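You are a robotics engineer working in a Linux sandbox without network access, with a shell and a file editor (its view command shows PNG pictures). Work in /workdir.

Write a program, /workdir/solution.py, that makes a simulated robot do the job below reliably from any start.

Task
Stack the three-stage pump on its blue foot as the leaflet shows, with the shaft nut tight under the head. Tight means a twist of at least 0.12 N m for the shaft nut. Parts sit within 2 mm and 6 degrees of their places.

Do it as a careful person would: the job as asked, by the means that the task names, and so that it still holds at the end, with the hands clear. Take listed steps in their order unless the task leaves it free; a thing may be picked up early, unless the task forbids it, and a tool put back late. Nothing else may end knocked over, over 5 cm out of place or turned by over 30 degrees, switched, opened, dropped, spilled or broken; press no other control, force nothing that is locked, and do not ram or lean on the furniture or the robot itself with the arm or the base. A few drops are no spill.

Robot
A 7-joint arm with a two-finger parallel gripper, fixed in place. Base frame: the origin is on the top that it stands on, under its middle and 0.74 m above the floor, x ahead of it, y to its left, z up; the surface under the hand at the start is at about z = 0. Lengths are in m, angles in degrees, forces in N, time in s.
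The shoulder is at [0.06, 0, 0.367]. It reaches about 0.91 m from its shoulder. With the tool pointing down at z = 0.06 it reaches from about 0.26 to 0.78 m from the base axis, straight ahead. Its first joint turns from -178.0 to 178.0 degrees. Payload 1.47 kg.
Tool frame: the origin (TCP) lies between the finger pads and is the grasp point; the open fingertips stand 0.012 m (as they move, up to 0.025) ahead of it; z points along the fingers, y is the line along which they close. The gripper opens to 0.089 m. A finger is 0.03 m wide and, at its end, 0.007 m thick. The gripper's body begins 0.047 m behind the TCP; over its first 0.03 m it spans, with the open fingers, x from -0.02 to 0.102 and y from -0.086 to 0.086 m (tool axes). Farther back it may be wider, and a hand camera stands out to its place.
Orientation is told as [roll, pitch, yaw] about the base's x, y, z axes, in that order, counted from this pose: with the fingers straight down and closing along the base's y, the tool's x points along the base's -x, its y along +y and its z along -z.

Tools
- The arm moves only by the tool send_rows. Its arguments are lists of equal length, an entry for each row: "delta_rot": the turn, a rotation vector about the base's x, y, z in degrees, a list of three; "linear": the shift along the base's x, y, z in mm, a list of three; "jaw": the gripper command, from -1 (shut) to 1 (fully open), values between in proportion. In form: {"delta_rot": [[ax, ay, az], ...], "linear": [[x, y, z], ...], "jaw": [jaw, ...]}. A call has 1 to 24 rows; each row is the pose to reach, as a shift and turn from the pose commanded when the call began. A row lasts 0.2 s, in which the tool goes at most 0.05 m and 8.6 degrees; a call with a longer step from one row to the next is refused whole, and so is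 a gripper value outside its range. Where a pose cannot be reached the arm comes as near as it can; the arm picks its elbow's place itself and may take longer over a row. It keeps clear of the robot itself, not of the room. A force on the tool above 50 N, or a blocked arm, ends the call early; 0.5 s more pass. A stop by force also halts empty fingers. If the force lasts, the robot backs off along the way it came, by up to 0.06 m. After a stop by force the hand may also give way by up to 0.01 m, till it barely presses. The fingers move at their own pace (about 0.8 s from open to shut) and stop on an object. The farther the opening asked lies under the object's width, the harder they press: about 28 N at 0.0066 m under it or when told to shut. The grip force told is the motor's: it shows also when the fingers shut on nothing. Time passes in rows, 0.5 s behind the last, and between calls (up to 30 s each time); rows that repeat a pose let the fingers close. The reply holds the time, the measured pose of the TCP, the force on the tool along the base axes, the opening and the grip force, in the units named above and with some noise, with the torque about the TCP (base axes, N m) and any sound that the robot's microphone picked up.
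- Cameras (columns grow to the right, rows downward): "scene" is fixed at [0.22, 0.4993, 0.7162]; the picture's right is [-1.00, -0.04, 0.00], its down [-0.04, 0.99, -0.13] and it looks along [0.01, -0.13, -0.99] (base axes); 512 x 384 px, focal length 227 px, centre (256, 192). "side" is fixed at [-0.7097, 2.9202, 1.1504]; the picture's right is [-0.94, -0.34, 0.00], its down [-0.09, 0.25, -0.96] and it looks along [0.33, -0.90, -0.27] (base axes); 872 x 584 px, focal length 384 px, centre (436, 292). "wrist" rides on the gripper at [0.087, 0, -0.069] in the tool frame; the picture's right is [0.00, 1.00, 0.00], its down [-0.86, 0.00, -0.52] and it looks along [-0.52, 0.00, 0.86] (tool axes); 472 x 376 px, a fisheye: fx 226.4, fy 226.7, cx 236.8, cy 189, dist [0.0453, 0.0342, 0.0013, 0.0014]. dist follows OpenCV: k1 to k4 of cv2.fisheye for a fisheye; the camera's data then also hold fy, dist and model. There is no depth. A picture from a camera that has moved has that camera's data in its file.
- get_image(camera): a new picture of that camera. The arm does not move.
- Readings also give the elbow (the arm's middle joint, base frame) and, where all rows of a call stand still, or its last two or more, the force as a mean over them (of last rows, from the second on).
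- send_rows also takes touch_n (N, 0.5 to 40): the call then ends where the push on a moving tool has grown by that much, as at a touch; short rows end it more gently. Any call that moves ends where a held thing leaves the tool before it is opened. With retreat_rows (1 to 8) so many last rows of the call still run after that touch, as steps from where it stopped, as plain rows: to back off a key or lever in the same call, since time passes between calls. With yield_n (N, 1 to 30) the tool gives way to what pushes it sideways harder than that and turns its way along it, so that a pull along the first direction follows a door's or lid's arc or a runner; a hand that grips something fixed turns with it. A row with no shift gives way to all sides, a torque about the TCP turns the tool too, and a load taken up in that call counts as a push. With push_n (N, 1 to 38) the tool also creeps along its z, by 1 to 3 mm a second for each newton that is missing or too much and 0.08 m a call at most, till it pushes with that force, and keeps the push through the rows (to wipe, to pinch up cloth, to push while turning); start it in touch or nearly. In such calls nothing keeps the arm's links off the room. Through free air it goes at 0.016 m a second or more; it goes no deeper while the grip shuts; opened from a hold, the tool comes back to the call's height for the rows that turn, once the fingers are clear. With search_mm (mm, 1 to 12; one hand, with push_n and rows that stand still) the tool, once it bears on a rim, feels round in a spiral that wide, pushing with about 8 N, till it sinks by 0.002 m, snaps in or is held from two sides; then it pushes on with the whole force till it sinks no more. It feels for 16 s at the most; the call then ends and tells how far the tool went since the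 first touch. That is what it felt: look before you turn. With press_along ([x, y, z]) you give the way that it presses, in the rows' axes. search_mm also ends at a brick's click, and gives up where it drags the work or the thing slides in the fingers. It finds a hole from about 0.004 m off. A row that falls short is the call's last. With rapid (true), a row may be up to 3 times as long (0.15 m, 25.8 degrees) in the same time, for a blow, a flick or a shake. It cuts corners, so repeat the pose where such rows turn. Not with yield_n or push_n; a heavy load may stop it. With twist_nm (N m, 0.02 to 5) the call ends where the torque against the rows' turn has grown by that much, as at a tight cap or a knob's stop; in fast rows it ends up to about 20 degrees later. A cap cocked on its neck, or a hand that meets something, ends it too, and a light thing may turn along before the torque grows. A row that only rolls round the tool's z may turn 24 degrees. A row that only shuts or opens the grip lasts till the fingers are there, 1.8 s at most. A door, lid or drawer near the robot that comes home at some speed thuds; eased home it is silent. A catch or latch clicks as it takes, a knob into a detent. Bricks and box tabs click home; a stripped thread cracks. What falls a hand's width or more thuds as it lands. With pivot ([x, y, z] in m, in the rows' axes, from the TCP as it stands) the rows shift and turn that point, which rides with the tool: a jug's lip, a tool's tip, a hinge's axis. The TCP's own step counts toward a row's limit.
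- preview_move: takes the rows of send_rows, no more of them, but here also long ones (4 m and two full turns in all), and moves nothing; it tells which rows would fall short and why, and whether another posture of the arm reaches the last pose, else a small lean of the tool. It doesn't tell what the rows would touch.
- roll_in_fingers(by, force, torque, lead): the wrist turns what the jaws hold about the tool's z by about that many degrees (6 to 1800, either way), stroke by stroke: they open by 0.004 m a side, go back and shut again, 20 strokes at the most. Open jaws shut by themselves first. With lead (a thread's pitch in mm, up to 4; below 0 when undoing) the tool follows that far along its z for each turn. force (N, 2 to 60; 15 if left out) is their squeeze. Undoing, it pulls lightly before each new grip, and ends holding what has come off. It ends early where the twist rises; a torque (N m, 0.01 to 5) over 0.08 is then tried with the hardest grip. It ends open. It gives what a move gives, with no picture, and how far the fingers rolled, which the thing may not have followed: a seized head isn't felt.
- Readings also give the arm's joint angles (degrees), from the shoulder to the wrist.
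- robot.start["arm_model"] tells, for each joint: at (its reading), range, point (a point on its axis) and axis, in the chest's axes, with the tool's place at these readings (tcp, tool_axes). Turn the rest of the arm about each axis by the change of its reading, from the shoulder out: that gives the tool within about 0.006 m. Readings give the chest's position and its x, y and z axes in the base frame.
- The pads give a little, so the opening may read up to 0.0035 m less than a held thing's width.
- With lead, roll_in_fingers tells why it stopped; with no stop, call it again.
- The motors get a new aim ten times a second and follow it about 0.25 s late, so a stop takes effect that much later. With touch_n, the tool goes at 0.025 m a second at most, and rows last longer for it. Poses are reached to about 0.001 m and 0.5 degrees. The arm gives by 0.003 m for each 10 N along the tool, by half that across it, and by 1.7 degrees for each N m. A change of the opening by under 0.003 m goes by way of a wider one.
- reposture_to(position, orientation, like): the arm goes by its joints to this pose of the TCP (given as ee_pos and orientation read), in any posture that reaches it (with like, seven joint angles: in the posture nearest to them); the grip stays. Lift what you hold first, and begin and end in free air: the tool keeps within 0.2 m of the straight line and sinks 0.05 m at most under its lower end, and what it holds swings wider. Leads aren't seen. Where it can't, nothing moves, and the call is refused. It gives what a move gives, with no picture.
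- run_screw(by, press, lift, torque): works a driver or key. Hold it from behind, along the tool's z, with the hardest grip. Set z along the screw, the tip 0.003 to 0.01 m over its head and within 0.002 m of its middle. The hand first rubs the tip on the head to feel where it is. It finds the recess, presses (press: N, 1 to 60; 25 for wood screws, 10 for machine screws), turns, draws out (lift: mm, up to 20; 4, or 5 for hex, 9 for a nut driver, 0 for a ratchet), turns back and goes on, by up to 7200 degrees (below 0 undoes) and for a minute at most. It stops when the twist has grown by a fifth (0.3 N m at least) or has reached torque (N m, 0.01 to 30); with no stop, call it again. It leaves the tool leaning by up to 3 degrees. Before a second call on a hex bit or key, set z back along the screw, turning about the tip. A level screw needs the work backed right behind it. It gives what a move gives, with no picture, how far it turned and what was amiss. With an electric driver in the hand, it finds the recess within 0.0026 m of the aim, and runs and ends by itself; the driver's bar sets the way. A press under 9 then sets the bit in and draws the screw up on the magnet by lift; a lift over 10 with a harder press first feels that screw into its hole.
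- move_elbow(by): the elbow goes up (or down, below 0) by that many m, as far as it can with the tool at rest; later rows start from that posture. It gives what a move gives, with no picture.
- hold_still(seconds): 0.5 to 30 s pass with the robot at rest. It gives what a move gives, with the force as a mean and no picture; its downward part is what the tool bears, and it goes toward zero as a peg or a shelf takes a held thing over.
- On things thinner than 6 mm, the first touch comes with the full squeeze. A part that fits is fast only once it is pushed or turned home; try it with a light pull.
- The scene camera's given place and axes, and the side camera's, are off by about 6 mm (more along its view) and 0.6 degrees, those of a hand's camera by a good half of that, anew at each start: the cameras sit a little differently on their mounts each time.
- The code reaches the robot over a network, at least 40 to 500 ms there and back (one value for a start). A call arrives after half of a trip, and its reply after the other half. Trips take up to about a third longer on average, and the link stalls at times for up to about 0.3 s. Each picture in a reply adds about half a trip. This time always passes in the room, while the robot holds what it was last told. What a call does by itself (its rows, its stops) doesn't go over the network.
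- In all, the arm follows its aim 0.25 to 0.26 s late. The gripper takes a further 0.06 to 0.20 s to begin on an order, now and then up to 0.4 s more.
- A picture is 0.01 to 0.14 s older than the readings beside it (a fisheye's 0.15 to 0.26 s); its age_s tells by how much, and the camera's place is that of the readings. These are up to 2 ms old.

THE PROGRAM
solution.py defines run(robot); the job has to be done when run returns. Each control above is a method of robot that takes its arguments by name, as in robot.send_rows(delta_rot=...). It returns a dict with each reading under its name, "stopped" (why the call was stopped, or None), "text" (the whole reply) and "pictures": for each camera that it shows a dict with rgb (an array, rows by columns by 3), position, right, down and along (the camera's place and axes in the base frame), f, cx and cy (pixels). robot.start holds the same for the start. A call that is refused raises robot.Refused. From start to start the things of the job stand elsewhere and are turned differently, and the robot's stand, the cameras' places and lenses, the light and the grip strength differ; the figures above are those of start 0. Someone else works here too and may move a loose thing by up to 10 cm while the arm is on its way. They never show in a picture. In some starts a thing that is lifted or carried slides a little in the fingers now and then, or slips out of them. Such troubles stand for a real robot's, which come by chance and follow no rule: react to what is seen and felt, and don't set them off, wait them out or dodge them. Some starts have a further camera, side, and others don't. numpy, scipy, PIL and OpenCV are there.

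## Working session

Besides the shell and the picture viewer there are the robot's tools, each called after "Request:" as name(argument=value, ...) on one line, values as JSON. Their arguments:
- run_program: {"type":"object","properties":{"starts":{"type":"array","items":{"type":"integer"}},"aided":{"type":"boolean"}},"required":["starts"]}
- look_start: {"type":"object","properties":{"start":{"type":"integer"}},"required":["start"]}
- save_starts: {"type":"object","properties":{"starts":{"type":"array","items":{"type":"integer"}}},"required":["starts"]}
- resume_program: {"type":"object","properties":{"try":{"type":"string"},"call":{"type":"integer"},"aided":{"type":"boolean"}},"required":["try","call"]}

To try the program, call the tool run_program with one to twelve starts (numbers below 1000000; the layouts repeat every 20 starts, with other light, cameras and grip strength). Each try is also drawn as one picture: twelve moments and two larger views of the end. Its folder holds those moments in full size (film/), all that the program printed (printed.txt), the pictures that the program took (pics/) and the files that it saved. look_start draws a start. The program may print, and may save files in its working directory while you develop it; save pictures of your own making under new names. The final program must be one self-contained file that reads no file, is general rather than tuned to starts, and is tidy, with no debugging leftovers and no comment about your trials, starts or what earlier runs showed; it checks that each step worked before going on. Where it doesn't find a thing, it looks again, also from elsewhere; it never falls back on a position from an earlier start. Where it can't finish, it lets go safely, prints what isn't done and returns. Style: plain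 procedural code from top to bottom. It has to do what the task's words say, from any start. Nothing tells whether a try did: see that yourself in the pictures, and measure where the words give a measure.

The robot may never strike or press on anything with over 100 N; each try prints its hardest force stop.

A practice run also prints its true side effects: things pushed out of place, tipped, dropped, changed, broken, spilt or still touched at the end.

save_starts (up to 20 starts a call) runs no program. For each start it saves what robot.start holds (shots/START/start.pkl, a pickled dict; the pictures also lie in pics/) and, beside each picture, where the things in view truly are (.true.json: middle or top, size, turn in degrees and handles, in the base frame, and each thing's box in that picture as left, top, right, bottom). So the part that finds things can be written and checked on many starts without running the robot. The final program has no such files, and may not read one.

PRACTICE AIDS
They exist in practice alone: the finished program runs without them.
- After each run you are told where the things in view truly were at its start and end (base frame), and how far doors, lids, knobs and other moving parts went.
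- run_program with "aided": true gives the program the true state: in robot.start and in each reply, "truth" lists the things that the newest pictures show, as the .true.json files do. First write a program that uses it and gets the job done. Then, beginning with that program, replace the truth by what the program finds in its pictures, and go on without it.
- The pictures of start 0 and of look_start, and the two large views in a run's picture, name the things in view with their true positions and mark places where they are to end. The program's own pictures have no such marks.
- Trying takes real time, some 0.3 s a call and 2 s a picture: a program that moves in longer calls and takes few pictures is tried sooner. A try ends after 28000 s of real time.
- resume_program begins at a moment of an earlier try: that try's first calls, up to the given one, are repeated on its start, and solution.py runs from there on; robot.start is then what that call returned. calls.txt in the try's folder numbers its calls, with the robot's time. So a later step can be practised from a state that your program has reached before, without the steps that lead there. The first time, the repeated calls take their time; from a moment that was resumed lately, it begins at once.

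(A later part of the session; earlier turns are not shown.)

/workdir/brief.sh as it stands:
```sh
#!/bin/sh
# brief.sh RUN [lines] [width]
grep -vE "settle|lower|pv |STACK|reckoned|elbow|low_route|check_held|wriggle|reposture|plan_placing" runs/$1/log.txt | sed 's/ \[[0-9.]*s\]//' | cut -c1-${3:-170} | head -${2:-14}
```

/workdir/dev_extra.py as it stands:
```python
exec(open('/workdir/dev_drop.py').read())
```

```bash
cd /workdir && cat src/g_look.py src/h_pick.py
```

```text
# ---------------------------------------------------------------- looking around

def camera_over(job, place, height, turn, lean):
    """The polar pose that puts the camera over a place."""
    axes = leaning(azimuth(place) + turn, lean)
    return to_polar(at_height(place, height) - axes @ job.camera_offset, axes)


def away_from_robot(place):
    """The place itself, or a spot farther out to look from where it is close to the robot."""
    return place + heading(azimuth(place)) * np.clip(0.38 - radius(place), 0.0, 0.12)


def view_from(job, goal):
    """Goes to a polar pose and takes a picture; None where there is no way."""
    if cramp(goal) > 0 or path_gap(job, goal[None], job.reading["opening"]) < 0.012:
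        return None
    path = find_route(job, goal, job.reading["opening"])
    if path is None or not follow(job, path):
        return None
    return take_view(job)


def sweep(job, reach, lean, azimuths):
    """Pictures from an arc high over the bench, beginning at its nearer end."""
    views = []
    for az in sorted(azimuths, reverse=bool(polar_pose(job)[0] > np.mean(azimuths))):
        start, goal = polar_pose(job), np.array([az, reach, 0.345, 0.0, lean, 0.0])
        if start[2] < 0.28:
            path = find_route(job, goal, job.reading["opening"])
        else:
            path = through([start, np.r_[start[:2], max(start[2], 0.345), start[3:]], np.r_[start[0], goal[1:]], goal])
        if path is not None and follow(job, path):
            views.append(take_view(job))
    return views


def survey(job):
    """Finds the foot, the leaflet and the parts from above everything on the bench."""
    views, feet = [], []
    for reach, lean, azimuths in SWEEPS:
        views += sweep(job, reach, lean, azimuths)
        job.bench = bench_colour(views)
        feet = [foot for view in views for foot in things_in_view(job, view, ["foot"]) if radius(foot.place) < 0.72]
        if feet:
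            break
    if not feet:
        raise GiveUp("the blue foot was not found")
    job.foot = min(feet, key=lambda foot: foot.doubt).place
    leaflet = None
    for turns, lean in (((-75, 75, 0), 25), ((-130, -40, 40, 130), 10)):
        for turn in turns:
            goal = camera_over(job, job.foot, 0.43, turn, lean)
            path = through([polar_pose(job), goal])
            if previewed(job, path) and follow(job, path):
                views.append(take_view(job))
        leaflet = find_leaflet(job, views)
        if leaflet is not None:
            break
    if leaflet is None:
        raise GiveUp("the leaflet's stand was not found, so there is no safe way down to the bench")
    job.leaflet, job.overview = leaflet, views
    note_things(job, views)


def measure_foot(job):
    """Measures the foot, and with it the camera's mount, on the plate's screws from several sides."""
    views = []
    for turn, lean, height in ((0, 36, 0.29), (70, 30, 0.28), (35, 5, 0.27), (-35, 5, 0.27), (-70, 30, 0.28),
                               (-110, 15, 0.29), (110, 15, 0.29), (0, 15, 0.31), (45, 30, 0.32), (-45, 30, 0.32)):
        view = view_from(job, camera_over(job, job.foot, height, turn, lean))
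        if view is None:
            continue
        views.append(view)
        if len(views) >= 4:
            job.foot, job.foot_turn = place_plate(views[0], job.foot)
            if fit_foot(job, views):
                for view in views + job.overview:
                    mount_camera(view, job.mount)
                    view.free = free_pixels(view, 0.001)
                job.port = port_direction(job, views)
                job.things, job.overview = [], job.overview + views
                note_things(job, job.overview)
                return
            views.append(views.pop(0))
    raise GiveUp("the foot could not be measured")


def all_found(job, kind):
    return sum(thing.kind == kind and thing.support > 0.5 for thing in job.things) >= job.left[kind]


def look_near(job, kind, place):
    """Looks for a part that has gone missing near a place."""
    views = []
    for turn, lean, height in ((0, 40, 0.3), (0, 20, 0.4), (40, 30, 0.33), (-40, 30, 0.33), (0, 0, 0.36)):
        view = view_from(job, camera_over(job, away_from_robot(place), height, turn, lean))
        if view is None:
            continue
        views.append(view)
        note_things(job, [view])
        if all_found(job, kind) or len(views) == 3:
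            return


def look_round_pump(job, kind):
    """Looks for a spacer or nut in the pump and close around it: from two sides, or four while one is missing."""
    for side in (90, -90, 0, 180):
        if kind not in LYING_MIDDLE or side % 180 == 0 and all_found(job, kind):
            return
        spot = job.foot + heading(azimuth(job.foot) + side) * 0.06
        goals = (camera_over(job, spot, 0.28, turn, lean) for turn, lean in ((0, 15), (0, 0), (60, 10), (-60, 10)))
        view = next(filter(None, (view_from(job, goal) for goal in goals)), None)
        thing = view and stray_in_view(job, view, kind)
        if thing and inspect(view, thing, within=0.008):
            note_things(job, [view], keep=thing)
            return


def straighten(job):
    """Where the arm has wound itself up, takes it back to the elbow-up posture high over the bench."""
    joints = job.reading["joint angles"]
    if abs(joints[2]) < 35 and abs(joints[4]) < 90:
        return
    for az in (np.clip(polar_pose(job)[0], -40, 60), 10.0):
        path = find_route(job, np.array([az, 0.45, 0.42, 0.0, 20.0, 0.0]), job.reading["opening"])
        if path is None or not follow(job, path):
            continue
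        position, axes = from_polar([az, 0.45, 0.42, 0.0, 0.0, 0.0])
        try:
            job.reading = job.robot.reposture_to(position=position.tolist(), orientation=orientation_of(axes).tolist(),
                                                 like=[float(az), -5, 0, 110, 0, 75, 0])
            return
        except job.robot.Refused:
            continue


def look_again(job, kind):
    """Searches the bench anew, from other places each time, until a part of this kind shows."""
    job.mirages = []
    for _ in SWEEPS:
        job.searches += 1
        note_things(job, sweep(job, *SWEEPS[job.searches % len(SWEEPS)]))
        if any(thing.kind == kind for thing in job.things):
            break
    look_round_pump(job, kind)


# ---------------------------------------------------------------- picking a part up

# The fingers' lowest corner over the part's underside, their opening before the grip, and the width gripped.
GRIPS = {
    "spacer": SimpleNamespace(low=0.003, opening=0.036, width=0.0207),
    "chamber": SimpleNamespace(low=0.018, opening=0.024, width=0.0055),
    "impeller": SimpleNamespace(low=0.0085, opening=0.036, width=0.0215),
    "nut": SimpleNamespace(low=0.003, opening=0.034, width=0.017),
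    "head": SimpleNamespace(low=0.015, opening=0.056, width=0.0388),
}


def grip_pose(kind, place, direction, lean, side):
    """The tool's pose for gripping a part that stands at place; a chamber is taken by its wall on one side."""
    grip, axes, tilt = GRIPS[kind], leaning(direction, lean), np.radians(lean)
    height = grip.low + tip_ahead(grip.width) * np.cos(tilt) + 0.015 * abs(np.sin(tilt))
    along = (grip.low + 0.02 - height) / np.cos(tilt)
    return place + UP * (grip.low + 0.02) + axes[:, 2] * along + axes[:, 1] * side * CHAMBER_WALL, axes


def as_held(thing, position, axes):
    """A part's place and axes in the tool frame; its x axis points at a flat of its hexagon.

    A lying part that is gripped across its bore is given the axes with which the hand, leaning the other way,
    tips it onto its end. One that is gripped in any other way is only moved.
    """
    held = SimpleNamespace(kind=thing.kind, offset=axes.T @ (thing.place - position), askew=thing.lying is not None,
                           axes=axes.T @ rotation(UP * (thing.flats or 0.0)))
    if held.askew and abs(wrap(thing.lying + 90 - bearing(axes[:, 1]), 180)) < 7:
        held.axes = leaning(0.0, -20 if orientation_of(axes)[1] > 20 else 52).T
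        held.offset += axes.T @ UP * LYING_MIDDLE[thing.kind] - held.axes[:, 2] * 0.012
    return held


def is_in_pump(job, thing):
    return apart(thing.place, job.foot) < CHAMBER_WALL


def grips_of(job, thing):
    """The ways to take one part, as (cost, direction, lean, side)."""
    kind, az, now = thing.kind, azimuth(thing.place), polar_pose(job)[3]
    leans = {0: 0, 40: 130, 20: 150, -20: 170} if kind == "nut" else {40: 0, 48: 60, 20: 150, 0: 170, -20: 190}
    turns = np.arange(-165, 166, 15.0)
    if thing.lying is not None:
        leans, turns = {45: 0, -20: 50, 0: 100, 20: 400}, wrap(thing.lying + 15 * np.arange(24) - az)
    elif kind == "nut" and thing.flats is not None:
        turns = wrap(thing.flats + 90 + 60 * np.arange(6) - az)
    for lean, turn, side in product(leans, turns, (-1, 1) if kind == "chamber" else (0,)):
        failed = job.failures.count((kind, round(turn / 15), lean, side))
        cost = leans[lean] + 0.7 * abs(turn) + 0.2 * abs(turn - now) + 40 * failed
        if thing.lying is not None and abs(wrap(thing.lying - az - turn, 180)) > 1:
            cost += 350 + 3 * abs(wrap(thing.lying - az - turn, 90))
        lifted = grip_pose(kind, thing.place + UP * 0.05, az + turn, lean, side)
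        yield cost + 3000 * max(FOLDED - wrist_reach(*lifted), 0.0), az + turn, lean, side


def grip_choices(job, kind):
    """All ways to take a part of this kind, as (thing, direction, lean, side, give), the handiest first.

    A part that has fallen into the pump comes first. Last come grips with give: those that leave the fingers
    less room than they should have, so that they have to go by feel.
    """
    things = sorted((thing for thing in job.things if thing.kind == kind), key=lambda thing: -thing.support)
    choices = []
    for rank, thing in enumerate(things):
        base = (250 * apart(thing.place, job.foot) + 1000 * (rank >= job.left[kind]) - 300 * (thing is job.target)
                - 9000 * is_in_pump(job, thing))
        gives = (0.0, 0.004, 0.008, 0.012) if thing.doubt <= MEASURED else (0.0,)
        choices += [(base + cost + 5e5 * give, thing, *grip, give)
                    for cost, *grip in grips_of(job, thing) for give in gives]
    return [choice[1:] for choice in sorted(choices, key=lambda choice: choice[0])]


def ways_out(grip):
    """Corners that take a gripped part off the bench: straight up, or first out from under the robot's stand."""
    up, lifted, out = np.eye(6)[2] * 0.05, np.eye(6)[2] * 0.01, np.eye(6)[1] * 0.05
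    return [[grip + up], [grip + lifted, grip + lifted + out, grip + up + out],
            [grip + up * 0.4, grip + up - out], [grip + lifted, grip + lifted - out, grip + up - out]]


def grip_moves(job, thing, direction, lean, side, give):
    """The hover pose, the grip pose and the way out for one choice, if the hand has room for them."""
    position, axes = grip_pose(thing.kind, thing.place, direction, lean, side)
    if is_in_pump(job, thing):  # off the part's middle, away from the wall
        position = position + heading(direction) * (heading(direction) @ (job.foot - thing.place)) * 0.2
    grip, shape = to_polar(position, axes), GRIPS[thing.kind]
    if not 0.12 < wrist_reach(position, axes) < 0.65:
        return
    rise = max(0.046, 0.013 + HEIGHT[thing.kind] + 0.02) - shape.low
    for back in (UP * rise, -axes[:, 2] * rise / -axes[2, 2]):
        hover = to_polar(position + back, axes)
        if (path_gap(job, np.array([hover, grip]), shape.opening, but=thing, give=give) < 0.004
                or give and path_gap(job, hover[None], shape.opening, but=thing) < 0.004):
            continue
        held = as_held(thing, position, axes)
        for way in ways_out(grip):
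            if path_gap(job, np.array([grip, *way]), shape.width, held, but=thing, give=give) > 0.0:
                yield hover, grip, way
                break


def plan_grip(job, kind):
    for choice in grip_choices(job, kind):
        for hover, grip, way in grip_moves(job, *choice):
            spare = grip + np.eye(6)[1] * 0.004 * np.sign(grip[1] - 0.45)
            path = find_route(job, hover, GRIPS[kind].opening, then=[spare, grip, *way])
            if path is not None:
                return choice, path
    return None, None


def inspect(view, thing, within=0.016):
    """Measures a part from close by, also whether it lies on its side; tells whether it is there."""
    sight = thing.place - view.position
    place, match = best_place(view, ring_edges(RINGS[thing.kind]), thing.place, within)
    view.dbg = (match,)  # job.dbg
    lying, steep = None, np.hypot(*sight[:2]) < -0.45 * sight[2]
    if thing.kind == "nut" or thing.kind == "spacer" and (steep or match < 0.3 or thing.lying is not None):
        fits = [(*best_place(view, lying_edges(thing.kind, direction, sight), thing.place, 0.012), direction)
                for direction in np.arange(0.0, 180.0, 6.0)]
        best = max(fits, key=lambda fit: fit[1])
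        view.dbg = (match, best[1])  # job.dbg
        if best[1] > max(match, 0.33):
            place, match, lying = best
    if match < 0.25:
        return False
    thing.place, thing.doubt, thing.lying = place, MEASURED, lying
    if thing.kind in HEXAGON and lying is None:
        thing.flats, _ = find_flats(view, *HEXAGON[thing.kind], place)
    return True


def look_closer(job, thing):
    """Measures a part from above."""
    for turn, lean in ((0, 10), (0, 0), (0, 40), (60, 10), (-60, 10)):
        view = view_from(job, camera_over(job, away_from_robot(thing.place), 0.25, turn, lean))
        if view is not None:
            note_things(job, [view], keep=thing if inspect(view, thing, within=0.03) else None)
            return


def holds(job):
    return job.jaw == -1 and abs(job.reading["opening"] - job.width) < 0.0032 and job.reading["grasp_force"] > 5


def shut_on(job, thing):
    """Shuts the fingers; tells whether they hold something as wide as the part."""
    set_opening(job, 0.0)
    job.width = GRIPS[thing.kind].width if thing.lying is None else np.clip(job.reading["opening"], 0.015, 0.026)
    return holds(job)


def pick(job, kind):
    """Takes a part of this kind off the bench; returns how it sits in the hand, or None."""
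    choice, path = plan_grip(job, kind)
    if choice is None:
        unsure = [thing for thing in job.things if thing.kind == kind and thing.doubt > MEASURED]
        if unsure and job.looked_closer < job.left[kind]:
            job.looked_closer += 1
            look_closer(job, unsure[0])
        else:
            job.looked_closer = 0
            look_again(job, kind)
        return None
    thing, direction, lean, side, give = choice
    job.target, job.jaw = thing, jaw_for(GRIPS[kind].opening)
    if not follow(job, path):
        back_off(job)
        return None
    view, expected, lay = take_view(job), thing.place, thing.lying
    if not inspect(view, thing):
        forget(job, thing)
        job.mirages.append((kind, expected))
        note_things(job, [view])
        if not all_found(job, kind):
            look_near(job, kind, expected)
        return None
    note_things(job, [view], keep=thing)
    if (thing.lying is None) != (lay is None) or apart(thing.place, expected) > 0.012:
        return None
    if lay is not None or kind == "nut":
        off = wrap(thing.flats + 90 - direction, 60) if lay is None else wrap(thing.lying - lay, 180)
        if abs(off) > (5 if lay is None else 13):
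            return None
        direction += off
    moves = next(grip_moves(job, thing, direction, lean, side, give), None)
    if moves is None:
        return None
    hover, grip, way = moves
    settle(job, *from_polar(hover), rounds=2)
    position, axes = from_polar(grip)
    reached = shift(job, position + UP * 0.001 - pose(job)[0], step=0.005, touch_n=6)
    if reached:
        settle(job, position, axes, rounds=2)
    if abs(pose(job)[0][2] - position[2]) < 0.003:
        if shut_on(job, thing):
            held = as_held(thing, *pose(job))
            held.offset[1] = -side * CHAMBER_WALL
            forget(job, thing)
            follow(job, through([polar_pose(job), *way], step=0.015))
            return held
        if job.reading["opening"] < 0.002:
            forget(job, thing)
        set_opening(job, GRIPS[kind].opening)
    job.failures.append((kind, round(wrap(direction - azimuth(thing.place)) / 15), lean, side))
    follow(job, through([polar_pose(job), hover]))
    return None


def back_off(job):
    """Rises after a move that was stopped."""
    shift(job, UP * 0.04, step=0.005, touch_n=10)
```

```bash
cd /workdir && cat src/i_put.py src/z_run.py
```

```text
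# ---------------------------------------------------------------- carrying a part

def held_pose(job, held):
    """The middle of the held part's underside, and its axes, in the base frame."""
    position, axes = pose(job)
    return position + axes @ held.offset, axes @ held.axes


def held_height(job, held):
    return held_pose(job, held)[0][2]


def carrying_pose(held, place, direction):
    """The tool's pose, fingers towards direction, that holds the part upright with its underside at place."""
    up = held.axes[:, 2]
    across = np.array([0.0, 1.0, 0.0]) - up * up[1]
    across /= np.linalg.norm(across)
    axes = np.array([heading(direction - 90), UP, np.cross(heading(direction - 90), UP)]).T @ np.array(
        [across, up, np.cross(across, up)])
    return place - axes @ held.offset, axes


def flats_off(job, held, direction):
    """How far the held part has to turn for its hexagon to match the shaft's, which has a corner at the port."""
    flat = carrying_pose(held, np.zeros(3), direction)[1] @ held.axes[:, 0]
    return wrap(job.port + 30 - bearing(flat), 60)


def check_held(job, held):
    """Measures how the part sits in the fingers now; tells whether it was recognised there."""
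    view = take_view(job)
    place, axes, match = fit_pose(view, held.kind, *held_pose(job, held), 0.005, np.arange(-0.009, 0.005, 0.0015))
    job.dbg = match
    if match < 0.25 or not holds(job):
        return False
    if held.kind == "impeller":
        turn, match = find_flats(view, *HEXAGON[held.kind], place, axes)
        job.dbg = (job.dbg, match, turn)
        axes = axes @ rotation(UP * turn * (match > 0.3))
    position, tool = pose(job)
    held.offset, held.axes = tool.T @ (place - position), tool.T @ axes
    return True


def low_route(job, held, direction, over, then):
    """A path that keeps the part just above the bench until it is beside the pump; or None."""
    away, width = held_pose(job, held)[0] - job.foot, GRIPS[held.kind].width
    distance = 0.095 + RADIUS[held.kind]
    if away[2] > 0.08 or np.hypot(*away[:2]) < distance + 0.02:
        return None
    for swerve in (0, -45, 45, -90, 90):
        beside = job.foot + heading(bearing(away) + swerve) * distance
        low, high = (to_polar(*carrying_pose(held, at_height(beside, z), direction)) for z in (0.055, CARRY_OVER))
        rest = through([low, high, over])
        if cramp(rest) < cramp(over) + 0.01 and path_gap(job, np.vstack([low, rest]), width, held) > 0.008:
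            path = find_route(job, low, width, held, then=[high, over, *then], heights=(low[2],))
            if path is not None:
                return np.vstack([path, rest])
    return None


def plan_placing(job, held, seat):
    """A direction for the fingers in which the part goes down the shaft, and the path to above it."""
    az, now = azimuth(job.foot), polar_pose(job)[3]
    turns = np.arange(-120, 121, 15.0)
    if held.kind == "impeller":
        turns = wrap(flats_off(job, held, az) + 60 * np.arange(6))
    width = GRIPS[held.kind].width
    ways = [(turn, *(to_polar(*carrying_pose(held, at_height(job.foot, z), az + turn)) for z in (CARRY_OVER, seat)))
            for turn in turns]
    for turn, over, down in sorted(ways, key=lambda way: abs(way[0]) + 0.3 * abs(way[0] - now) + 2000 * cramp(way[1])):
        hand = placed(hand_balls(width + 0.014), *from_polar(through([over, down], step=0.01)))
        behind_fingers = hand[hand[:, 3] > 0.01]
        if room_gap(job, hand) < 0.006 or (seat < 0.1 and shaft_gap(job, behind_fingers) < 0.003):
            continue
        spare = np.eye(6)[3] * (12 if held.kind == "impeller" else 4)
        then = [over + spare, over - spare, over, down, over]
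        path = low_route(job, held, az + turn, over, then)
        if path is None:
            path = find_route(job, over, width, held, then, heights=(over[2], over[2] + 0.05, 0.3, 0.38))
        if path is not None:
            return az + turn, path
    return None, None


def lower(job, held, height, step, force):
    """Lowers the held part to height; tells whether it got there without bearing on anything."""
    return shift(job, UP * (height - held_height(job, held)), step=step, rest=1, touch_n=force)


def lift_off_shaft(job, held):
    """Raises a held part that is round the shaft; tells whether it is clear of it."""
    place = held_pose(job, held)[0]
    if apart(place, job.foot) > 0.02 or place[2] > CARRY_OVER - 0.004:
        return True
    return shift(job, UP * (CARRY_OVER - place[2]), step=0.006, touch_n=20)


def let_go(job, held, clear_height):
    """Opens the fingers and rises until their tips are over clear_height."""
    set_opening(job, GRIPS[held.kind].opening - 0.002)
    rise = max(clear_height + 0.032 - pose(job)[0][2], 0.03)
    shift(job, UP * rise, step=0.008, touch_n=15)


def free_spots(job, kind):
    """Easily reached spots of bare bench with room for a part, the nearest and barest first."""
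    here, spots = pose(job)[0], []
    pictures = [materials(job, view)["bench"] * view.free for view in job.overview]
    for spot in (SHOULDER + heading(az) * r for az in np.arange(-80, 111, 5) for r in (0.42, 0.47, 0.52, 0.57)):
        ball = np.array([[*spot[:2], 0.02, RADIUS[kind]]])
        if room_gap(job, ball) > 0.04 and pump_gap(job, ball) > 0.08:
            patch = flat_grid(spot, 0.06, 0.015).reshape(-1, 3)
            bare = np.max([sample(view, picture, patch) for view, picture in zip(job.overview, pictures)], 0).mean()
            if bare > 0.8:
                spots.append((apart(spot, here) + 2 * (1 - bare), spot))
    return [spot for _, spot in sorted(spots, key=lambda entry: entry[0])]


def set_down(job, held):
    """Stands the held part on a free spot of the bench; tells whether it got there."""
    shape, taken = GRIPS[held.kind], []
    for spot in free_spots(job, held.kind):
        if any(apart(spot, other) < 0.1 for other in taken):
            continue
        for turn in (np.clip(polar_pose(job)[3], -45, 45), 0, 60, -60):
            over, down = (to_polar(*carrying_pose(held, at_height(spot, z), azimuth(spot) + turn)) for z in (0.05, 0.0))
            if path_gap(job, np.array([over, down]), shape.opening, held) < 0.008:
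                continue
            path = find_route(job, over, shape.width, held, then=[down], heights=(over[2], 0.2, 0.3))
            if path is None:
                continue
            if follow(job, path):
                lower(job, held, -0.006, 0.003, 5)
            if not holds(job):
                return False
            if held_height(job, held) < 0.012:
                let_go(job, held, 0.055)
                job.target = loose_part(held.kind, spot)
                job.things.append(job.target)
                return True
            back_off(job)
            if not holds(job):
                return False
            taken.append(spot)
            break
    raise GiveUp(f"there is no free spot for the {held.kind}")


# ---------------------------------------------------------------- putting a part on

def turn_held(job, held, angle):
    """Turns the held part about its own axis."""
    shift(job, np.zeros(3), UP * angle, pivot=(held_pose(job, held)[0] - pose(job)[0]).tolist())


def wriggle(job, held):
    """Moves the held part in small circles round the shaft under a light push, so that it finds its way down."""
    place, angles = held_pose(job, held)[0], 45.0 * np.arange(24)
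    size = np.interp(np.arange(24), [0, 2, 14, 22], [0.4, 1, 1, 0])[:, None]
    reach = 0.002 if held.kind in SPIGOTED else 0.0012
    twist = 8.0 * (held.kind == "impeller") * np.sin(np.radians(angles[:, None] * 2 / 3))
    send(job, at_height(job.foot - place, 0.0) + size * reach * heading(angles), size * twist * UP,
         push_n=4, press_along=[0, 0, -1], pivot=(place - pose(job)[0]).tolist())


def slide_on(job, held, seat, direction):
    """Takes a spacer, chamber, impeller or the head down the shaft; tells whether it rests at its seat."""
    spigoted = held.kind in SPIGOTED
    settle(job, *carrying_pose(held, at_height(job.foot, SHAFT_TOP + 0.006), direction))
    for height, step in [(0.108, 0.002)] * (not spigoted) + [(seat + 0.009, 0.004)]:
        for _ in range(3):
            if held_height(job, held) < height + 0.002 or lower(job, held, height, step, 7):
                break
            if not holds(job):
                return False
            wriggle(job, held)
        else:
            return False
    if spigoted:
        settle(job, *carrying_pose(held, at_height(job.foot, seat + 0.009), direction))
    lower(job, held, seat - 0.003, 0.0012, 4)
    if not holds(job):
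        return False
    if not spigoted:
        return held_height(job, held) < seat + 0.007
    wriggle(job, held)
    if check_held(job, held):
        position, axes = pose(job)
        settle(job, position + at_height(job.foot - held_pose(job, held)[0], 0.0), axes, rounds=2)
    place, axes = held_pose(job, held)
    return holds(job) and place[2] < seat + 0.0025 and slope(axes) < 3.5


def start_nut(job, held, direction):
    """Lowers the nut onto the shaft; tells whether it has sunk over the tip to the thread's start."""
    settle(job, *carrying_pose(held, at_height(job.foot, SHAFT_TOP + 0.007), direction), rounds=4)
    lower(job, held, SHAFT_TOP - 0.008, 0.0012, 4)
    for _ in range(2):
        if holds(job) and held_height(job, held) > SHAFT_TOP - 0.0022:
            wriggle(job, held)
    return holds(job) and held_height(job, held) <= SHAFT_TOP - 0.0022


def twist_borne(job, readings):
    return np.mean([job.robot.hold_still(seconds=0.5)["moment"][2] for _ in range(readings)])


def tighten(job):
    """Works the seated nut on with the hardest grip till it forces the fingers apart; returns the twist it bears."""
    width, twists = GRIPS["nut"].width, []
    set_opening(job, 0.0)
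    for _ in range(18):
        if job.reading["opening"] > width + 0.0014 and twist_borne(job, 4) > 0.06:
            break
        if not shift(job, np.zeros(3), -UP * 5.0):
            return 0.0
    while job.reading["opening"] > width + 0.001 and len(twists) < (3 if max(twists, default=0) > TIGHT + 0.02 else 6):
        shift(job, np.zeros(3), UP * (job.reading["opening"] - width - 0.0008) / NUT_SPREAD)
        twists.append(twist_borne(job, 10))
        for _ in range(4):
            if shift(job, np.zeros(3), -UP * 4.0) and job.reading["opening"] > width + 0.0014:
                break
    job.dbg = twists + [job.reading["opening"] * 1000]
    return max(twists, default=0.0)


def screw_down(job, held, seat):
    """Runs the nut down the thread from where it sits on the shaft; tells whether it ends tight."""
    for _ in range(8):
        job.reading = job.robot.roll_in_fingers(by=720, lead=THREAD_PITCH, torque=0.2)
        over_seat = held_height(job, held) - seat
        if not job.reading["stopped"]:
            if over_seat < -0.004:
                break
        elif over_seat > 0.004:
            job.reading = job.robot.roll_in_fingers(by=-360, lead=-THREAD_PITCH)
            break
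        elif shift(job, UP * max(-over_seat, 0.0)):
            twist = tighten(job)
            if twist > 0.75 * TIGHT:
                if twist < TIGHT:
                    print(f"The nut is as tight as the grip allows, but its twist reads only {twist:.2f} N m.")
                return True
    return False


def put_on(job, held, seat):
    """Puts the held part on the shaft and lets go of it there; tells whether that felt right."""
    kind = held.kind
    for _ in range(3):
        if not holds(job):
            break
        if not lift_off_shaft(job, held):
            continue
        direction, path = plan_placing(job, held, seat)
        if path is None or not follow(job, path):
            break
        if kind == "nut":
            return start_nut(job, held, direction) and screw_down(job, held, seat)
        if not check_held(job, held):
            break
        off = flats_off(job, held, direction) if kind == "impeller" else 0.0
        if abs(off) < 10 and slide_on(job, held, seat, direction + off):
            if kind == "impeller" and job.left[kind] == 1:
                turn_held(job, held, 5.0)  # within its play, against the way in which the nut drags it
            set_opening(job, GRIPS[kind].opening - 0.002)
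            return True
    return False


def find_on_shaft(job, kind, seat):
    """Looks at the pump from aside; returns the place and axes of a part of this kind on top of it, or None."""
    usual = np.interp(radius(job.foot), [0.33, 0.55], [10, 35])
    for lean, height in ((usual, 0.29), (15, 0.33)):
        for turn in (np.clip(polar_pose(job)[3], -30, 30), 0, 45, -45, 65, -65, 90, -90):
            spot = job.foot - heading(azimuth(job.foot) + turn) * 0.07
            view = view_from(job, camera_over(job, spot, height, turn + azimuth(job.foot) - azimuth(spot), lean))
            if view is not None:
                return seen_on_shaft(job, view, kind, seat)
        back_off(job)
        straighten(job)
    raise GiveUp("there is no way to look at the pump")


def is_seated(job, kind, seat, place, axes):
    if kind in SPIGOTED:
        return apart(place, job.foot) < 0.002 and place[2] < seat + 0.0018 and slope(axes) < 3
    return place[2] < seat + (0.003 if kind == "nut" else 0.009)


def regrip(job, kind, place):
    """Grips a part that is on the shaft but not seated; returns how it sits in the hand, or None."""
    thing = loose_part(kind, place)
    held = as_held(thing, *grip_pose(kind, place, 0.0, 0 if kind == "nut" else 40, kind == "chamber"))
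    direction, path = plan_placing(job, held, place[2])
    job.jaw = jaw_for(GRIPS[kind].opening - 0.002)
    if path is None or not follow(job, path):
        return None
    settle(job, *carrying_pose(held, at_height(place, CARRY_OVER), direction))
    if lower(job, held, place[2], 0.004, 6) or held_height(job, held) < place[2] + 0.005:
        shut_on(job, thing)
    return held


def fit_part(job, kind, seat):
    """Gets one part onto its seat, taking it up again from wherever it ends until it is seen there."""
    on_shaft = None
    for _ in range(16):
        straighten(job)
        held = pick(job, kind) if on_shaft is None else regrip(job, kind, on_shaft[0])
        if held is None:
            continue
        if kind == "nut" and on_shaft is not None:
            felt_right = holds(job) and screw_down(job, held, seat)
        elif held.askew or kind == "nut" and slope(-held.axes) > 4:
            felt_right = False
        else:
            felt_right = put_on(job, held, seat)
        on_shaft = None
        place = held_pose(job, held)[0]
        threaded = apart(place, job.foot) < 0.02 and place[2] < SHAFT_TOP - 0.0045
        if holds(job) and not threaded and lift_off_shaft(job, held) and set_down(job, held):
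            continue
        place = held_pose(job, held)[0]
        let_go(job, held, CARRY_OVER if apart(place, job.foot) < 0.1 else 0.06)
        if apart(place, job.foot) < 0.1:
            on_shaft = find_on_shaft(job, kind, seat)
        if on_shaft is None:
            job.mirages = []
            look_near(job, kind, place)
            if apart(place, job.foot) < 0.15:
                look_round_pump(job, kind)
        elif is_seated(job, kind, seat, *on_shaft) and (felt_right or kind in ("spacer", "impeller")):
            return
    raise GiveUp(f"the {kind} could not be put on")


# ---------------------------------------------------------------- the job

# The leaflet's steps: each part with the height of its underside when seated.
STEPS = [(kind, seat + 0.032 * stage) for stage in range(3)
         for kind, seat in (("spacer", 0.023), ("chamber", 0.028), ("impeller", 0.039))]
STEPS += [("nut", 0.119), ("head", 0.124)]


def new_job(robot):
    start, model = robot.start, robot.start["arm_model"]
    chest = np.array(start["chest position"])
    position, axes = np.array(start["ee_pos"]), tool_axes(start["orientation"])
    arm = SimpleNamespace(angles=np.radians(model["at"]), limits=np.radians(model["range"]).T,
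                          points=np.array(model["point"]) + chest, axes=np.array(model["axis"]), tool=(position, axes))
    return SimpleNamespace(
        robot=robot, reading=start, jaw=1.0, width=0.0, arm=arm, mount=np.zeros(6), bench=None, overview=[], searches=0,
        looked_closer=0,
        camera_offset=axes.T @ (np.array(start["pictures"]["wrist"]["position"]) - position),
        foot=SHOULDER, foot_turn=0.0, port=0.0, stack_top=0.033, leaflet=faces([(UP, UP * 0.27)]),
        things=[], mirages=[], failures=[], target=None,
        left={kind: sum(step[0] == kind for step in STEPS) for kind in HEIGHT})


def leave_safely(job):
    """Lowers what the hand holds until it bears on something, lets go of it and rises."""
    if job.jaw == -1 and job.reading["opening"] > 0.002:
        for _ in range(12):
            if not shift(job, -UP * 0.04, step=0.004, touch_n=5):
                break
        set_opening(job, job.reading["opening"] + 0.012)
    back_off(job)


def run(robot):
    job, done = new_job(robot), 0
    try:
        straighten(job)
        survey(job)
        measure_foot(job)
        for kind, seat in STEPS:
            fit_part(job, kind, seat)
            job.left[kind] -= 1
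            job.stack_top = max(job.stack_top, seat + HEIGHT[kind])
            done += 1
    except (GiveUp, robot.Refused) as trouble:
        leave_safely(job)
        print(f"Stopped: {trouble}. Not put on: {', '.join(kind for kind, _ in STEPS[done:])}.")
```

```bash
cd /workdir && cat dev_drop.py; cat dev_extra_base.py; cat dev.py
```

```text
# development only: lets go of parts on purpose near the pump, to practise the recovery
exec(open('/workdir/dev_extra_base.py').read())
import random
DR=dict(held=None,done=set(),P=dict(spacer=0.6,nut=1.0,impeller=0.0,chamber=0.0,head=0.0),far=0.11,n=0)
_pp=G['plan_placing']; _fo=G['follow']
def pp(j,h,s):
    r=_pp(j,h,s); DR['held']=None
    if r[1] is not None and j.jaw==-1 and (h.kind,s) not in DR['done']:
        DR['done'].add((h.kind,s))
        if random.random()<DR['P'][h.kind]: DR['held']=h
    return r
def fo(j,path):
    h=DR['held']; DR['held']=None
    if h is None or len(path)<3: return _fo(j,path)
    P,A=G['from_polar'](path); c=P+A@h.offset; d=np.hypot(*(c-j.foot)[:,:2].T)
    k=int(np.argmin(abs(d-random.uniform(0.0,DR['far'])))); a=max(k-6,0)
    if a and not _fo(j,path[:a]): return False
    p,ax=G['pose'](j); P,A=P[a:k+2],A[a:k+2]
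    rw=G['rows'](j,P-p,G['rotation_vector'](A@ax.T)); rw['jaw']=[-1.0 if i<k-a else G['jaw_for'](j.width+0.016) for i in range(len(P))]
    j.reading=j.robot.send_rows(**rw); j.reading=j.robot.hold_still(seconds=1.0); G['set_opening'](j,0.0)
    tr=j.robot.get_image(camera='scene').get('truth',[])
    DR['n']+=1
    log(f"#{ST['n']} DROP",h.kind,'at',round(d[k]*1000),'top',round(j.stack_top*1000),[(round(1000*G['apart'](t['centre'],j.foot)),round(t['centre'][2]*1000),t['tilt']) for t in tr if NAME.get(t['name'])==h.kind and (G['apart'](t['centre'],j.foot)<0.13 or t['tilt']>3)])
    s=(j.robot,[v.materials for v in j.overview]); snap(j,f"drop{DR['n']}")
    return False
G['plan_placing']=pp; G['follow']=fo
SNAP=[]
# wraps the program's functions with logging; used only while developing
import glob,pickle,time,sys,numpy as np
src=''.join(open(f).read() for f in sorted(glob.glob('/workdir/src/*.py')))
open('all.py','w').write(src)
G={'__name__':'sol'}; exec(compile(src,'all.py','exec'),G)
LOG=open('log.txt','w')
def log(*a): print(' '.join(map(str,a)).replace('np.float64','').replace('the force on the tool changed by as much as was asked; the commanded pose now lies on the r','TOUCH').replace('stop stopped in ',''),file=LOG,flush=True)
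def mm(v): return np.round(np.asarray(v,float)*1000,1).tolist()
NAME={'shaft spacer':'spacer','stage chamber':'chamber','stage impeller':'impeller','pump head':'head','shaft nut':'nut'}
ST=dict(n=0,truth=[],prev=0,job=None,pic=0,seen=set())
class Proxy:
    def __init__(s,r): s._r=r; s.start=r.start; s.Refused=r.Refused
    def __getattr__(s,k):
        f=getattr(s._r,k)
        def g(**kw):
            ST['n']+=1; r=f(**kw)
            if 'elbow' in r and k!='get_image' and r['elbow'][2]<0.44 and abs(r['joint angles'][2])>30 and k!='hold_still': log(f"    #{ST['n']} LOWELBOW",k,r['elbow'],r['joint angles'])
            if k=='move_elbow': log(f"    #{ST['n']} elbow up",r['elbow'],r['joint angles'],r['stopped'])
            elif k=='get_image':
                ST['truth']=r.get('truth',[]); ST['pic']=ST['n']; stack_log()
            elif k=='preview_move':
                ST['prev']+=1
                if str(r.get('would fall short')).startswith('row'): log('      pv',r['would fall short'][:130])
            elif k=='send_rows':
                o=[x for x in r if x.startswith('out of') or 'sound' in x or 'heard' in x]
                if r['stopped'] or o: log(f"    #{ST['n']} stop",(r['stopped'] or '')[:110],[(x[:12],str(r[x])[:100]) for x in o],mm(r['ee_pos']),r['contact_force'],r['opening'])
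            elif k!='hold_still': log(f"    #{ST['n']}",k,kw,{x:v for x,v in r.items() if x not in('text','truth','pictures','chest position','chest axes','elbow','joint angles','orientation','time_s','contact_force','mean force','moment','grasp_force')})
            return r
        return g
def stack_log():
    j=ST['job']
    if j is None or j.overview==[]: return
    for t in ST['truth']:
        if t['name'] in NAME and np.hypot(*(np.array(t['centre'][:2])-j.foot[:2]))<0.03 and t['centre'][2]<0.148:
            e=(NAME[t['name']],tuple(t['centre']),t['tilt'])
            if e not in ST['seen']: ST['seen'].add(e); log('   STACK',e[0],mm(np.array(t['centre'])-j.foot),'tilt',t['tilt'],'yaw',t['yaw'])
def snap(j,name):
    r=j.robot; j.robot=None; ov=j.overview
    for v in ov: v.materials=None
    pickle.dump((j,ST['n']),open(f'snap_{name}.pkl','wb')); j.robot=r; log(f"SNAP {name} call {ST['n']}")
def true_near(kind,p):
    c=[t for t in ST['truth'] if NAME.get(t['name'])==kind]
    if not c: return ''
    t=min(c,key=lambda t:np.linalg.norm(np.array(t['centre'])-p)); return f"TRUE {mm(t['centre'])} yaw {t['yaw']} tilt {t['tilt']}"
def wrap(name,fmt):
    if name not in G: return
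    f=G[name]
    def g(*a,**k):
        t=time.process_time(); r=f(*a,**k)
        try: log(f"#{ST['n']} t{a[0].reading['time_s']:.0f} {name} [{time.process_time()-t:.1f}s]",fmt(r,*a,**k))
        except Exception as e: log(name,'logerr',repr(e))
        return r
    G[name]=g
things=lambda j:[(t.kind[:3],*np.round(t.place[:2],3).tolist(),round(float(t.support),1)) for t in j.things]
def heldstr(j,h):
    p,A=G['held_pose'](j,h); c=p+A[:,2]*G['HEIGHT'][h.kind]/2
    return f"off {mm(h.offset)} centre {mm(c)} tiltvec {np.round(np.degrees(A[:2,2]),1).tolist()} flats {np.degrees(np.arctan2(A[1,0],A[0,0]))%60:.1f} w {j.reading['opening']}",c
wrap('survey',lambda r,j:(mm(j.foot),np.round(j.leaflet[0],3).tolist()))
wrap('measure_foot',lambda r,j:(mm(j.foot),round(j.foot_turn,2),np.round(j.mount*[1e3,1e3,1e3,1,1,1],2).tolist(),np.round(j.dbg,2).tolist(),things(j)))
_ch=G['check_held']
def ch(j,h):
    c=heldstr(j,h)[1]; r=_ch(j,h); log('   reckoned',mm(c)); return r
G['check_held']=ch
wrap('look_again',lambda r,j,k:things(j))
wrap('plan_grip',lambda r,j,k:r[0] and (k,mm(r[0][0].place[:2]),'r',round(G['radius'](r[0][0].place),2),'turn',round(G['wrap'](r[0][1]-G['azimuth'](r[0][0].place))),r[0][2:],len(r[1])))
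wrap('look_closer',lambda r,j,t:things(j))
_in=G['inspect']
def ins(v,t,**k):
    r=_in(v,t,**k); j=ST['job']; log(f"#{ST['n']} t{j.reading['time_s']:.0f} inspect",(r,t.kind,np.round(v.dbg,2).tolist(),t.lying,mm(t.place),t.flats and round(t.flats%60,1),true_near(t.kind,t.place))); return r
G['inspect']=ins
wrap('stray_in_view',lambda r,j,v,k:(r and mm(r.place-j.foot),round(float(j.dbg),2)))
wrap('pick',lambda r,j,k:r and heldstr(j,r)[0])
wrap('check_held',lambda r,j,h:(r,np.round(j.dbg,2).tolist(),heldstr(j,h)[0],true_near(h.kind,heldstr(j,h)[1])))
wrap('plan_placing',lambda r,j,h,s:r[0] and (round(G['wrap'](r[0]-G['azimuth'](j.foot))),len(r[1])))
wrap('lower',lambda r,j,h,z,*a:(r,'for',mm(z),mm(G['held_pose'](j,h)[0]-j.foot)))
wrap('wriggle',lambda r,j,h:(mm(G['held_pose'](j,h)[0]-j.foot),j.reading['contact_force']))
wrap('settle',lambda r,j,p,A,**k:(mm(G['pose'](j)[0]-p),np.round(G['rotation_vector'](G['pose'](j)[1]@A.T),1).tolist()))
wrap('tighten',lambda r,j:(r,np.round(j.dbg,2).tolist()))
wrap('look_near',lambda r,j,k,p:[t for t in things(j) if t[0]==k[:3]]+[(t['centre'],t['tilt']) for t in ST['truth'] if NAME.get(t['name'])==k])
wrap('seen_on_shaft',lambda r,j,v,k,s:(r is not None,k,r is not None and bool(G['is_seated'](j,k,s,*r)),np.round(j.dbg[:2],2).tolist(),mm(j.dbg[2]-j.foot-[0,0,s]),round(j.dbg[3],1),[(mm(t['centre']-j.foot-[0,0,s+G['HEIGHT'][k]/2]),t['tilt'],t['yaw']) for t in ST['truth'] if NAME.get(t['name'])==k and np.linalg.norm(t['centre'][:2]-j.foot[:2])<0.07 and t['centre'][2]>s]))
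wrap('low_route',lambda r,*a:r is not None)
_pg=G['plan_grip']
def pg(j,k):
    r=_pg(j,k)
    if r[0] is None and not ST.get('pg'): ST['pg']=1; snap(j,'noplan')
    return r
G['plan_grip']=pg
for n in ('start_nut','regrip','put_on','screw_down','set_down','slide_on','back_off','fit_part'): wrap(n,lambda r,*a,**k:(bool(r),[x if isinstance(x,str) else round(x,3) for x in a[1:] if isinstance(x,(str,float))]))
_nj=G['new_job']
def nj(r): ST['job']=_nj(r); return ST['job']
G['new_job']=nj
SNAP=[]
_fp=G['fit_part']
def fp(j,kind,seat,*a,**k):
    i=G['STEPS'].index((kind,seat))
    if i in SNAP: snap(j,i)
    return _fp(j,kind,seat,*a,**k)
G['fit_part']=fp
def load_job(robot,path):
    j,n=pickle.load(open(path,'rb')); j.robot=Proxy(robot); j.reading=robot.start; j.port=getattr(j,'port',None) or getattr(j,'shaft_flats',30)-30; ST['job']=j; ST['n']=n; return j
RUN=None
exec(open('/workdir/dev_extra.py').read())
def run(robot):
    (RUN(robot) if RUN else G['run'](Proxy(robot))); print('calls',ST['n'],'previews',ST['prev'])
```

```bash
cd /workdir && ./brief.sh 054_start542 70 190
```

```text
#34 t48 survey ([539.8, -79.8, 0.0], [-0.629, -0.595, 0.5, 0.483])
#51 t68 measure_foot ([541.6, -74.6, 0.0], (45.17), [-1.04, -0.98, -13.39, -0.22, -0.1, -0.01], [38.0, 0.11, 0.26], [('spa', 0.609, 0.09, 11.7), ('spa', 0.467, 0.012, 10.7), ('imp', 0.65, 0.
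#56 t85 plan_grip ('spacer', [467.0, 12.0], 'r', (0.41), 'turn', 0, (40, 0, 0.0), 11)
#59 t89 inspect (True, 'spacer', [0.47, 0.36], None, [465.2, 14.1, 0.0], None, 'TRUE [466.0, 15.0, 8.0] yaw 20.0 tilt 0')
#65 t98 pick off [-15.1, 0.0, 28.9] centre [464.0, 13.2, 56.4] tiltvec [-0.1, 0.4] flats 59.6 w 0.0208
    #67 stop  [('heard', 'thud')] [539.9, -13.9, 177.2] [0.6, -0.4, -0.4] 0.0364
#70 DROP spacer at 91 top 33 []
SNAP drop1 call 70
#70 t103 put_on (False, [0.023])
#76 t110 seen_on_shaft (False, 'spacer', False, [0.13, 0.0], [0.0, 0.0, 104.0], 0, [])
#80 t114 look_near [('spa', 0.421, 0.046, 7.2), ('spa', 0.612, 0.063, 1.0), ('spa', 0.616, 0.116, 0.9), ([0.612, 0.064, 0.008], 0), ([0.419, 0.048, 0.008], 0), ([0.616, 0.117, 0.008], 0)]
#84 t117 stray_in_view (None, 0.43)
#88 t120 stray_in_view ([108.0, 80.0, 0.0], 0.51)
#88 t120 inspect (True, 'spacer', [0.44], None, [649.7, 9.1, 0.0], None, 'TRUE [612.0, 64.0, 8.0] yaw 122.0 tilt 0')
#89 t120 plan_grip ('spacer', [649.7, 9.1], 'r', (0.59), 'turn', 0, (40, 0, 0.0), 11)
#92 t125 inspect (True, 'spacer', [0.57, 0.44], None, [649.5, 8.8, 0.0], None, 'TRUE [616.0, 117.0, 8.0] yaw 24.0 tilt 0')
#98 t133 pick None
#99 t133 plan_grip ('spacer', [649.5, 8.8], 'r', (0.59), 'turn', -15, (40, 0, 0.0), 3)
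#102 t135 inspect (True, 'spacer', [0.52, 0.45], None, [644.2, 9.8, 0.0], None, 'TRUE [616.0, 117.0, 8.0] yaw 24.0 tilt 0')
    #105 row 10: TOUCH [] [637.9, 10.6, 35.2] [0.2, 0.3, 0.5] 0.0361
#106 t142 pick None
#107 t142 plan_grip ('spacer', [644.2, 9.8], 'r', (0.58), 'turn', -30, (40, 0, 0.0), 2)
#110 t144 inspect (True, 'spacer', [0.57, 0.44], None, [645.9, 10.2, 0.0], None, 'TRUE [612.0, 64.0, 8.0] yaw 122.0 tilt 0')
    #113 row 9: TOUCHo [] [639.9, 12.8, 35.5] [1.1, -0.1, 0.8] 0.0361
#114 t151 pick None
#115 t151 plan_grip ('spacer', [645.9, 10.2], 'r', (0.59), 'turn', 15, (40, 0, 0.0), 11)
#118 t155 inspect (True, 'spacer', [0.5, 0.37], None, [646.8, 9.5, 0.0], None, 'TRUE [612.0, 64.0, 8.0] yaw 122.0 tilt 0')
    #121 row 10: TOUCH [] [640.6, 7.5, 35.3] [-1.3, 0.3, 0.4] 0.0361
#122 t162 pick None
#123 t162 plan_grip ('spacer', [646.8, 9.5], 'r', (0.59), 'turn', 0, (40, 0, 0.0), 2)
#126 t164 inspect (True, 'spacer', [0.58, 0.38], None, [646.7, 9.8, 0.0], None, 'TRUE [616.0, 117.0, 8.0] yaw 24.0 tilt 0')
#132 t172 pick None
#133 t172 plan_grip ('spacer', [646.7, 9.8], 'r', (0.59), 'turn', -45, (40, 0, 0.0), 10)
    #134 LOWELBOW send_rows [0.2062, 0.2505, 0.4316] [67.6, 71.5, -54.9, 113.6, 66.6, 12.0, 22.1]
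#137 t179 inspect (True, 'spacer', [0.57, 0.45], None, [640.6, 9.6, 0.0], None, 'TRUE [612.0, 64.0, 8.0] yaw 122.0 tilt 0')
#143 t187 pick None
#147 t192 plan_grip ('spacer', [640.6, 9.6], 'r', (0.58), 'turn', -15, (40, 0, 0.0), 12)
#151 t197 inspect (True, 'spacer', [0.57, 0.47], None, [640.0, 10.1, 0.0], None, 'TRUE [616.0, 117.0, 8.0] yaw 24.0 tilt 0')
#157 t205 pick None
#158 t205 plan_grip ('spacer', [640.0, 10.1], 'r', (0.58), 'turn', -60, (40, 0, 0.0), 11)
    #159 LOWELBOW send_rows [0.2095, 0.2473, 0.4394] [67.3, 70.3, -57.5, 111.8, 36.9, 21.8, 60.2]
#162 t212 inspect (True, 'spacer', [0.62, 0.56], None, [639.6, 10.5, 0.0], None, 'TRUE [612.0, 64.0, 8.0] yaw 122.0 tilt 0')
    #165 row 10: TOUCH [] [636.9, 18.1, 35.4] [0.1, 0.1, -0.3] 0.0358
#166 t219 pick None
#167 t219 plan_grip ('spacer', [639.6, 10.5], 'r', (0.58), 'turn', -75, (40, 0, 0.0), 2)
#170 t221 inspect (True, 'spacer', [0.64, 0.43], None, [640.3, 10.4, 0.0], None, 'TRUE [612.0, 64.0, 8.0] yaw 122.0 tilt 0')
#174 t227 pick None
#175 t227 plan_grip ('spacer', [640.3, 10.4], 'r', (0.58), 'turn', -90, (40, 0, 0.0), 3)
#178 t230 inspect (True, 'spacer', [0.66, 0.39], None, [635.6, 11.3, 0.0], None, 'TRUE [612.0, 64.0, 8.0] yaw 122.0 tilt 0')
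    #181 row 10: TOUCH [] [637.6, 19.9, 35.3] [-0.3, 0.5, 1.1] 0.0362
#182 t237 pick None
#183 t237 plan_grip ('spacer', [635.6, 11.3], 'r', (0.58), 'turn', -30, (40, 0, 0.0), 13)
#186 t241 inspect (True, 'spacer', [0.63, 0.47], None, [635.5, 10.1, 0.0], None, 'TRUE [612.0, 64.0, 8.0] yaw 122.0 tilt 0')
    #189 row 10: TOUCH [] [629.9, 13.8, 35.5] [-0.1, 1.1, 1.2] 0.0362
#190 t248 pick None
#194 t252 plan_grip ('spacer', [635.5, 10.1], 'r', (0.58), 'turn', 75, (40, 0, 0.0), 14)
#197 t257 inspect (True, 'spacer', [0.6, 0.38], None, [637.9, 9.6, 0.0], None, 'TRUE [612.0, 64.0, 8.0] yaw 122.0 tilt 0')
#203 t265 pick None
#204 t265 plan_grip ('spacer', [637.9, 9.6], 'r', (0.58), 'turn', 90, (40, 0, 0.0), 2)
#207 t267 inspect (True, 'spacer', [0.61, 0.4], None, [635.1, 8.7, 0.0], None, 'TRUE [612.0, 64.0, 8.0] yaw 122.0 tilt 0')
    #210 row 9: TOUCHo [] [635.7, 0.4, 35.2] [-0.4, 0.4, 0.4] 0.0359
#211 t274 pick None
#212 t274 plan_grip ('spacer', [635.1, 8.7], 'r', (0.58), 'turn', 105, (40, 0, 0.0), 3)
#215 t276 inspect (True, 'spacer', [0.58, 0.4], None, [636.1, 8.6, 0.0], None, 'TRUE [612.0, 64.0, 8.0] yaw 122.0 tilt 0')
#220 t283 pick None
#221 t283 plan_grip ('spacer', [636.1, 8.6], 'r', (0.58), 'turn', 0, (48, 0, 0.0), 23)
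#224 t290 inspect (True, 'spacer', [0.7, 0.42], None, [633.2, 10.8, 0.0], None, 'TRUE [612.0, 64.0, 8.0] yaw 122.0 tilt 0')
#230 t297 pick None
#231 t299 back_off (False, [])
```

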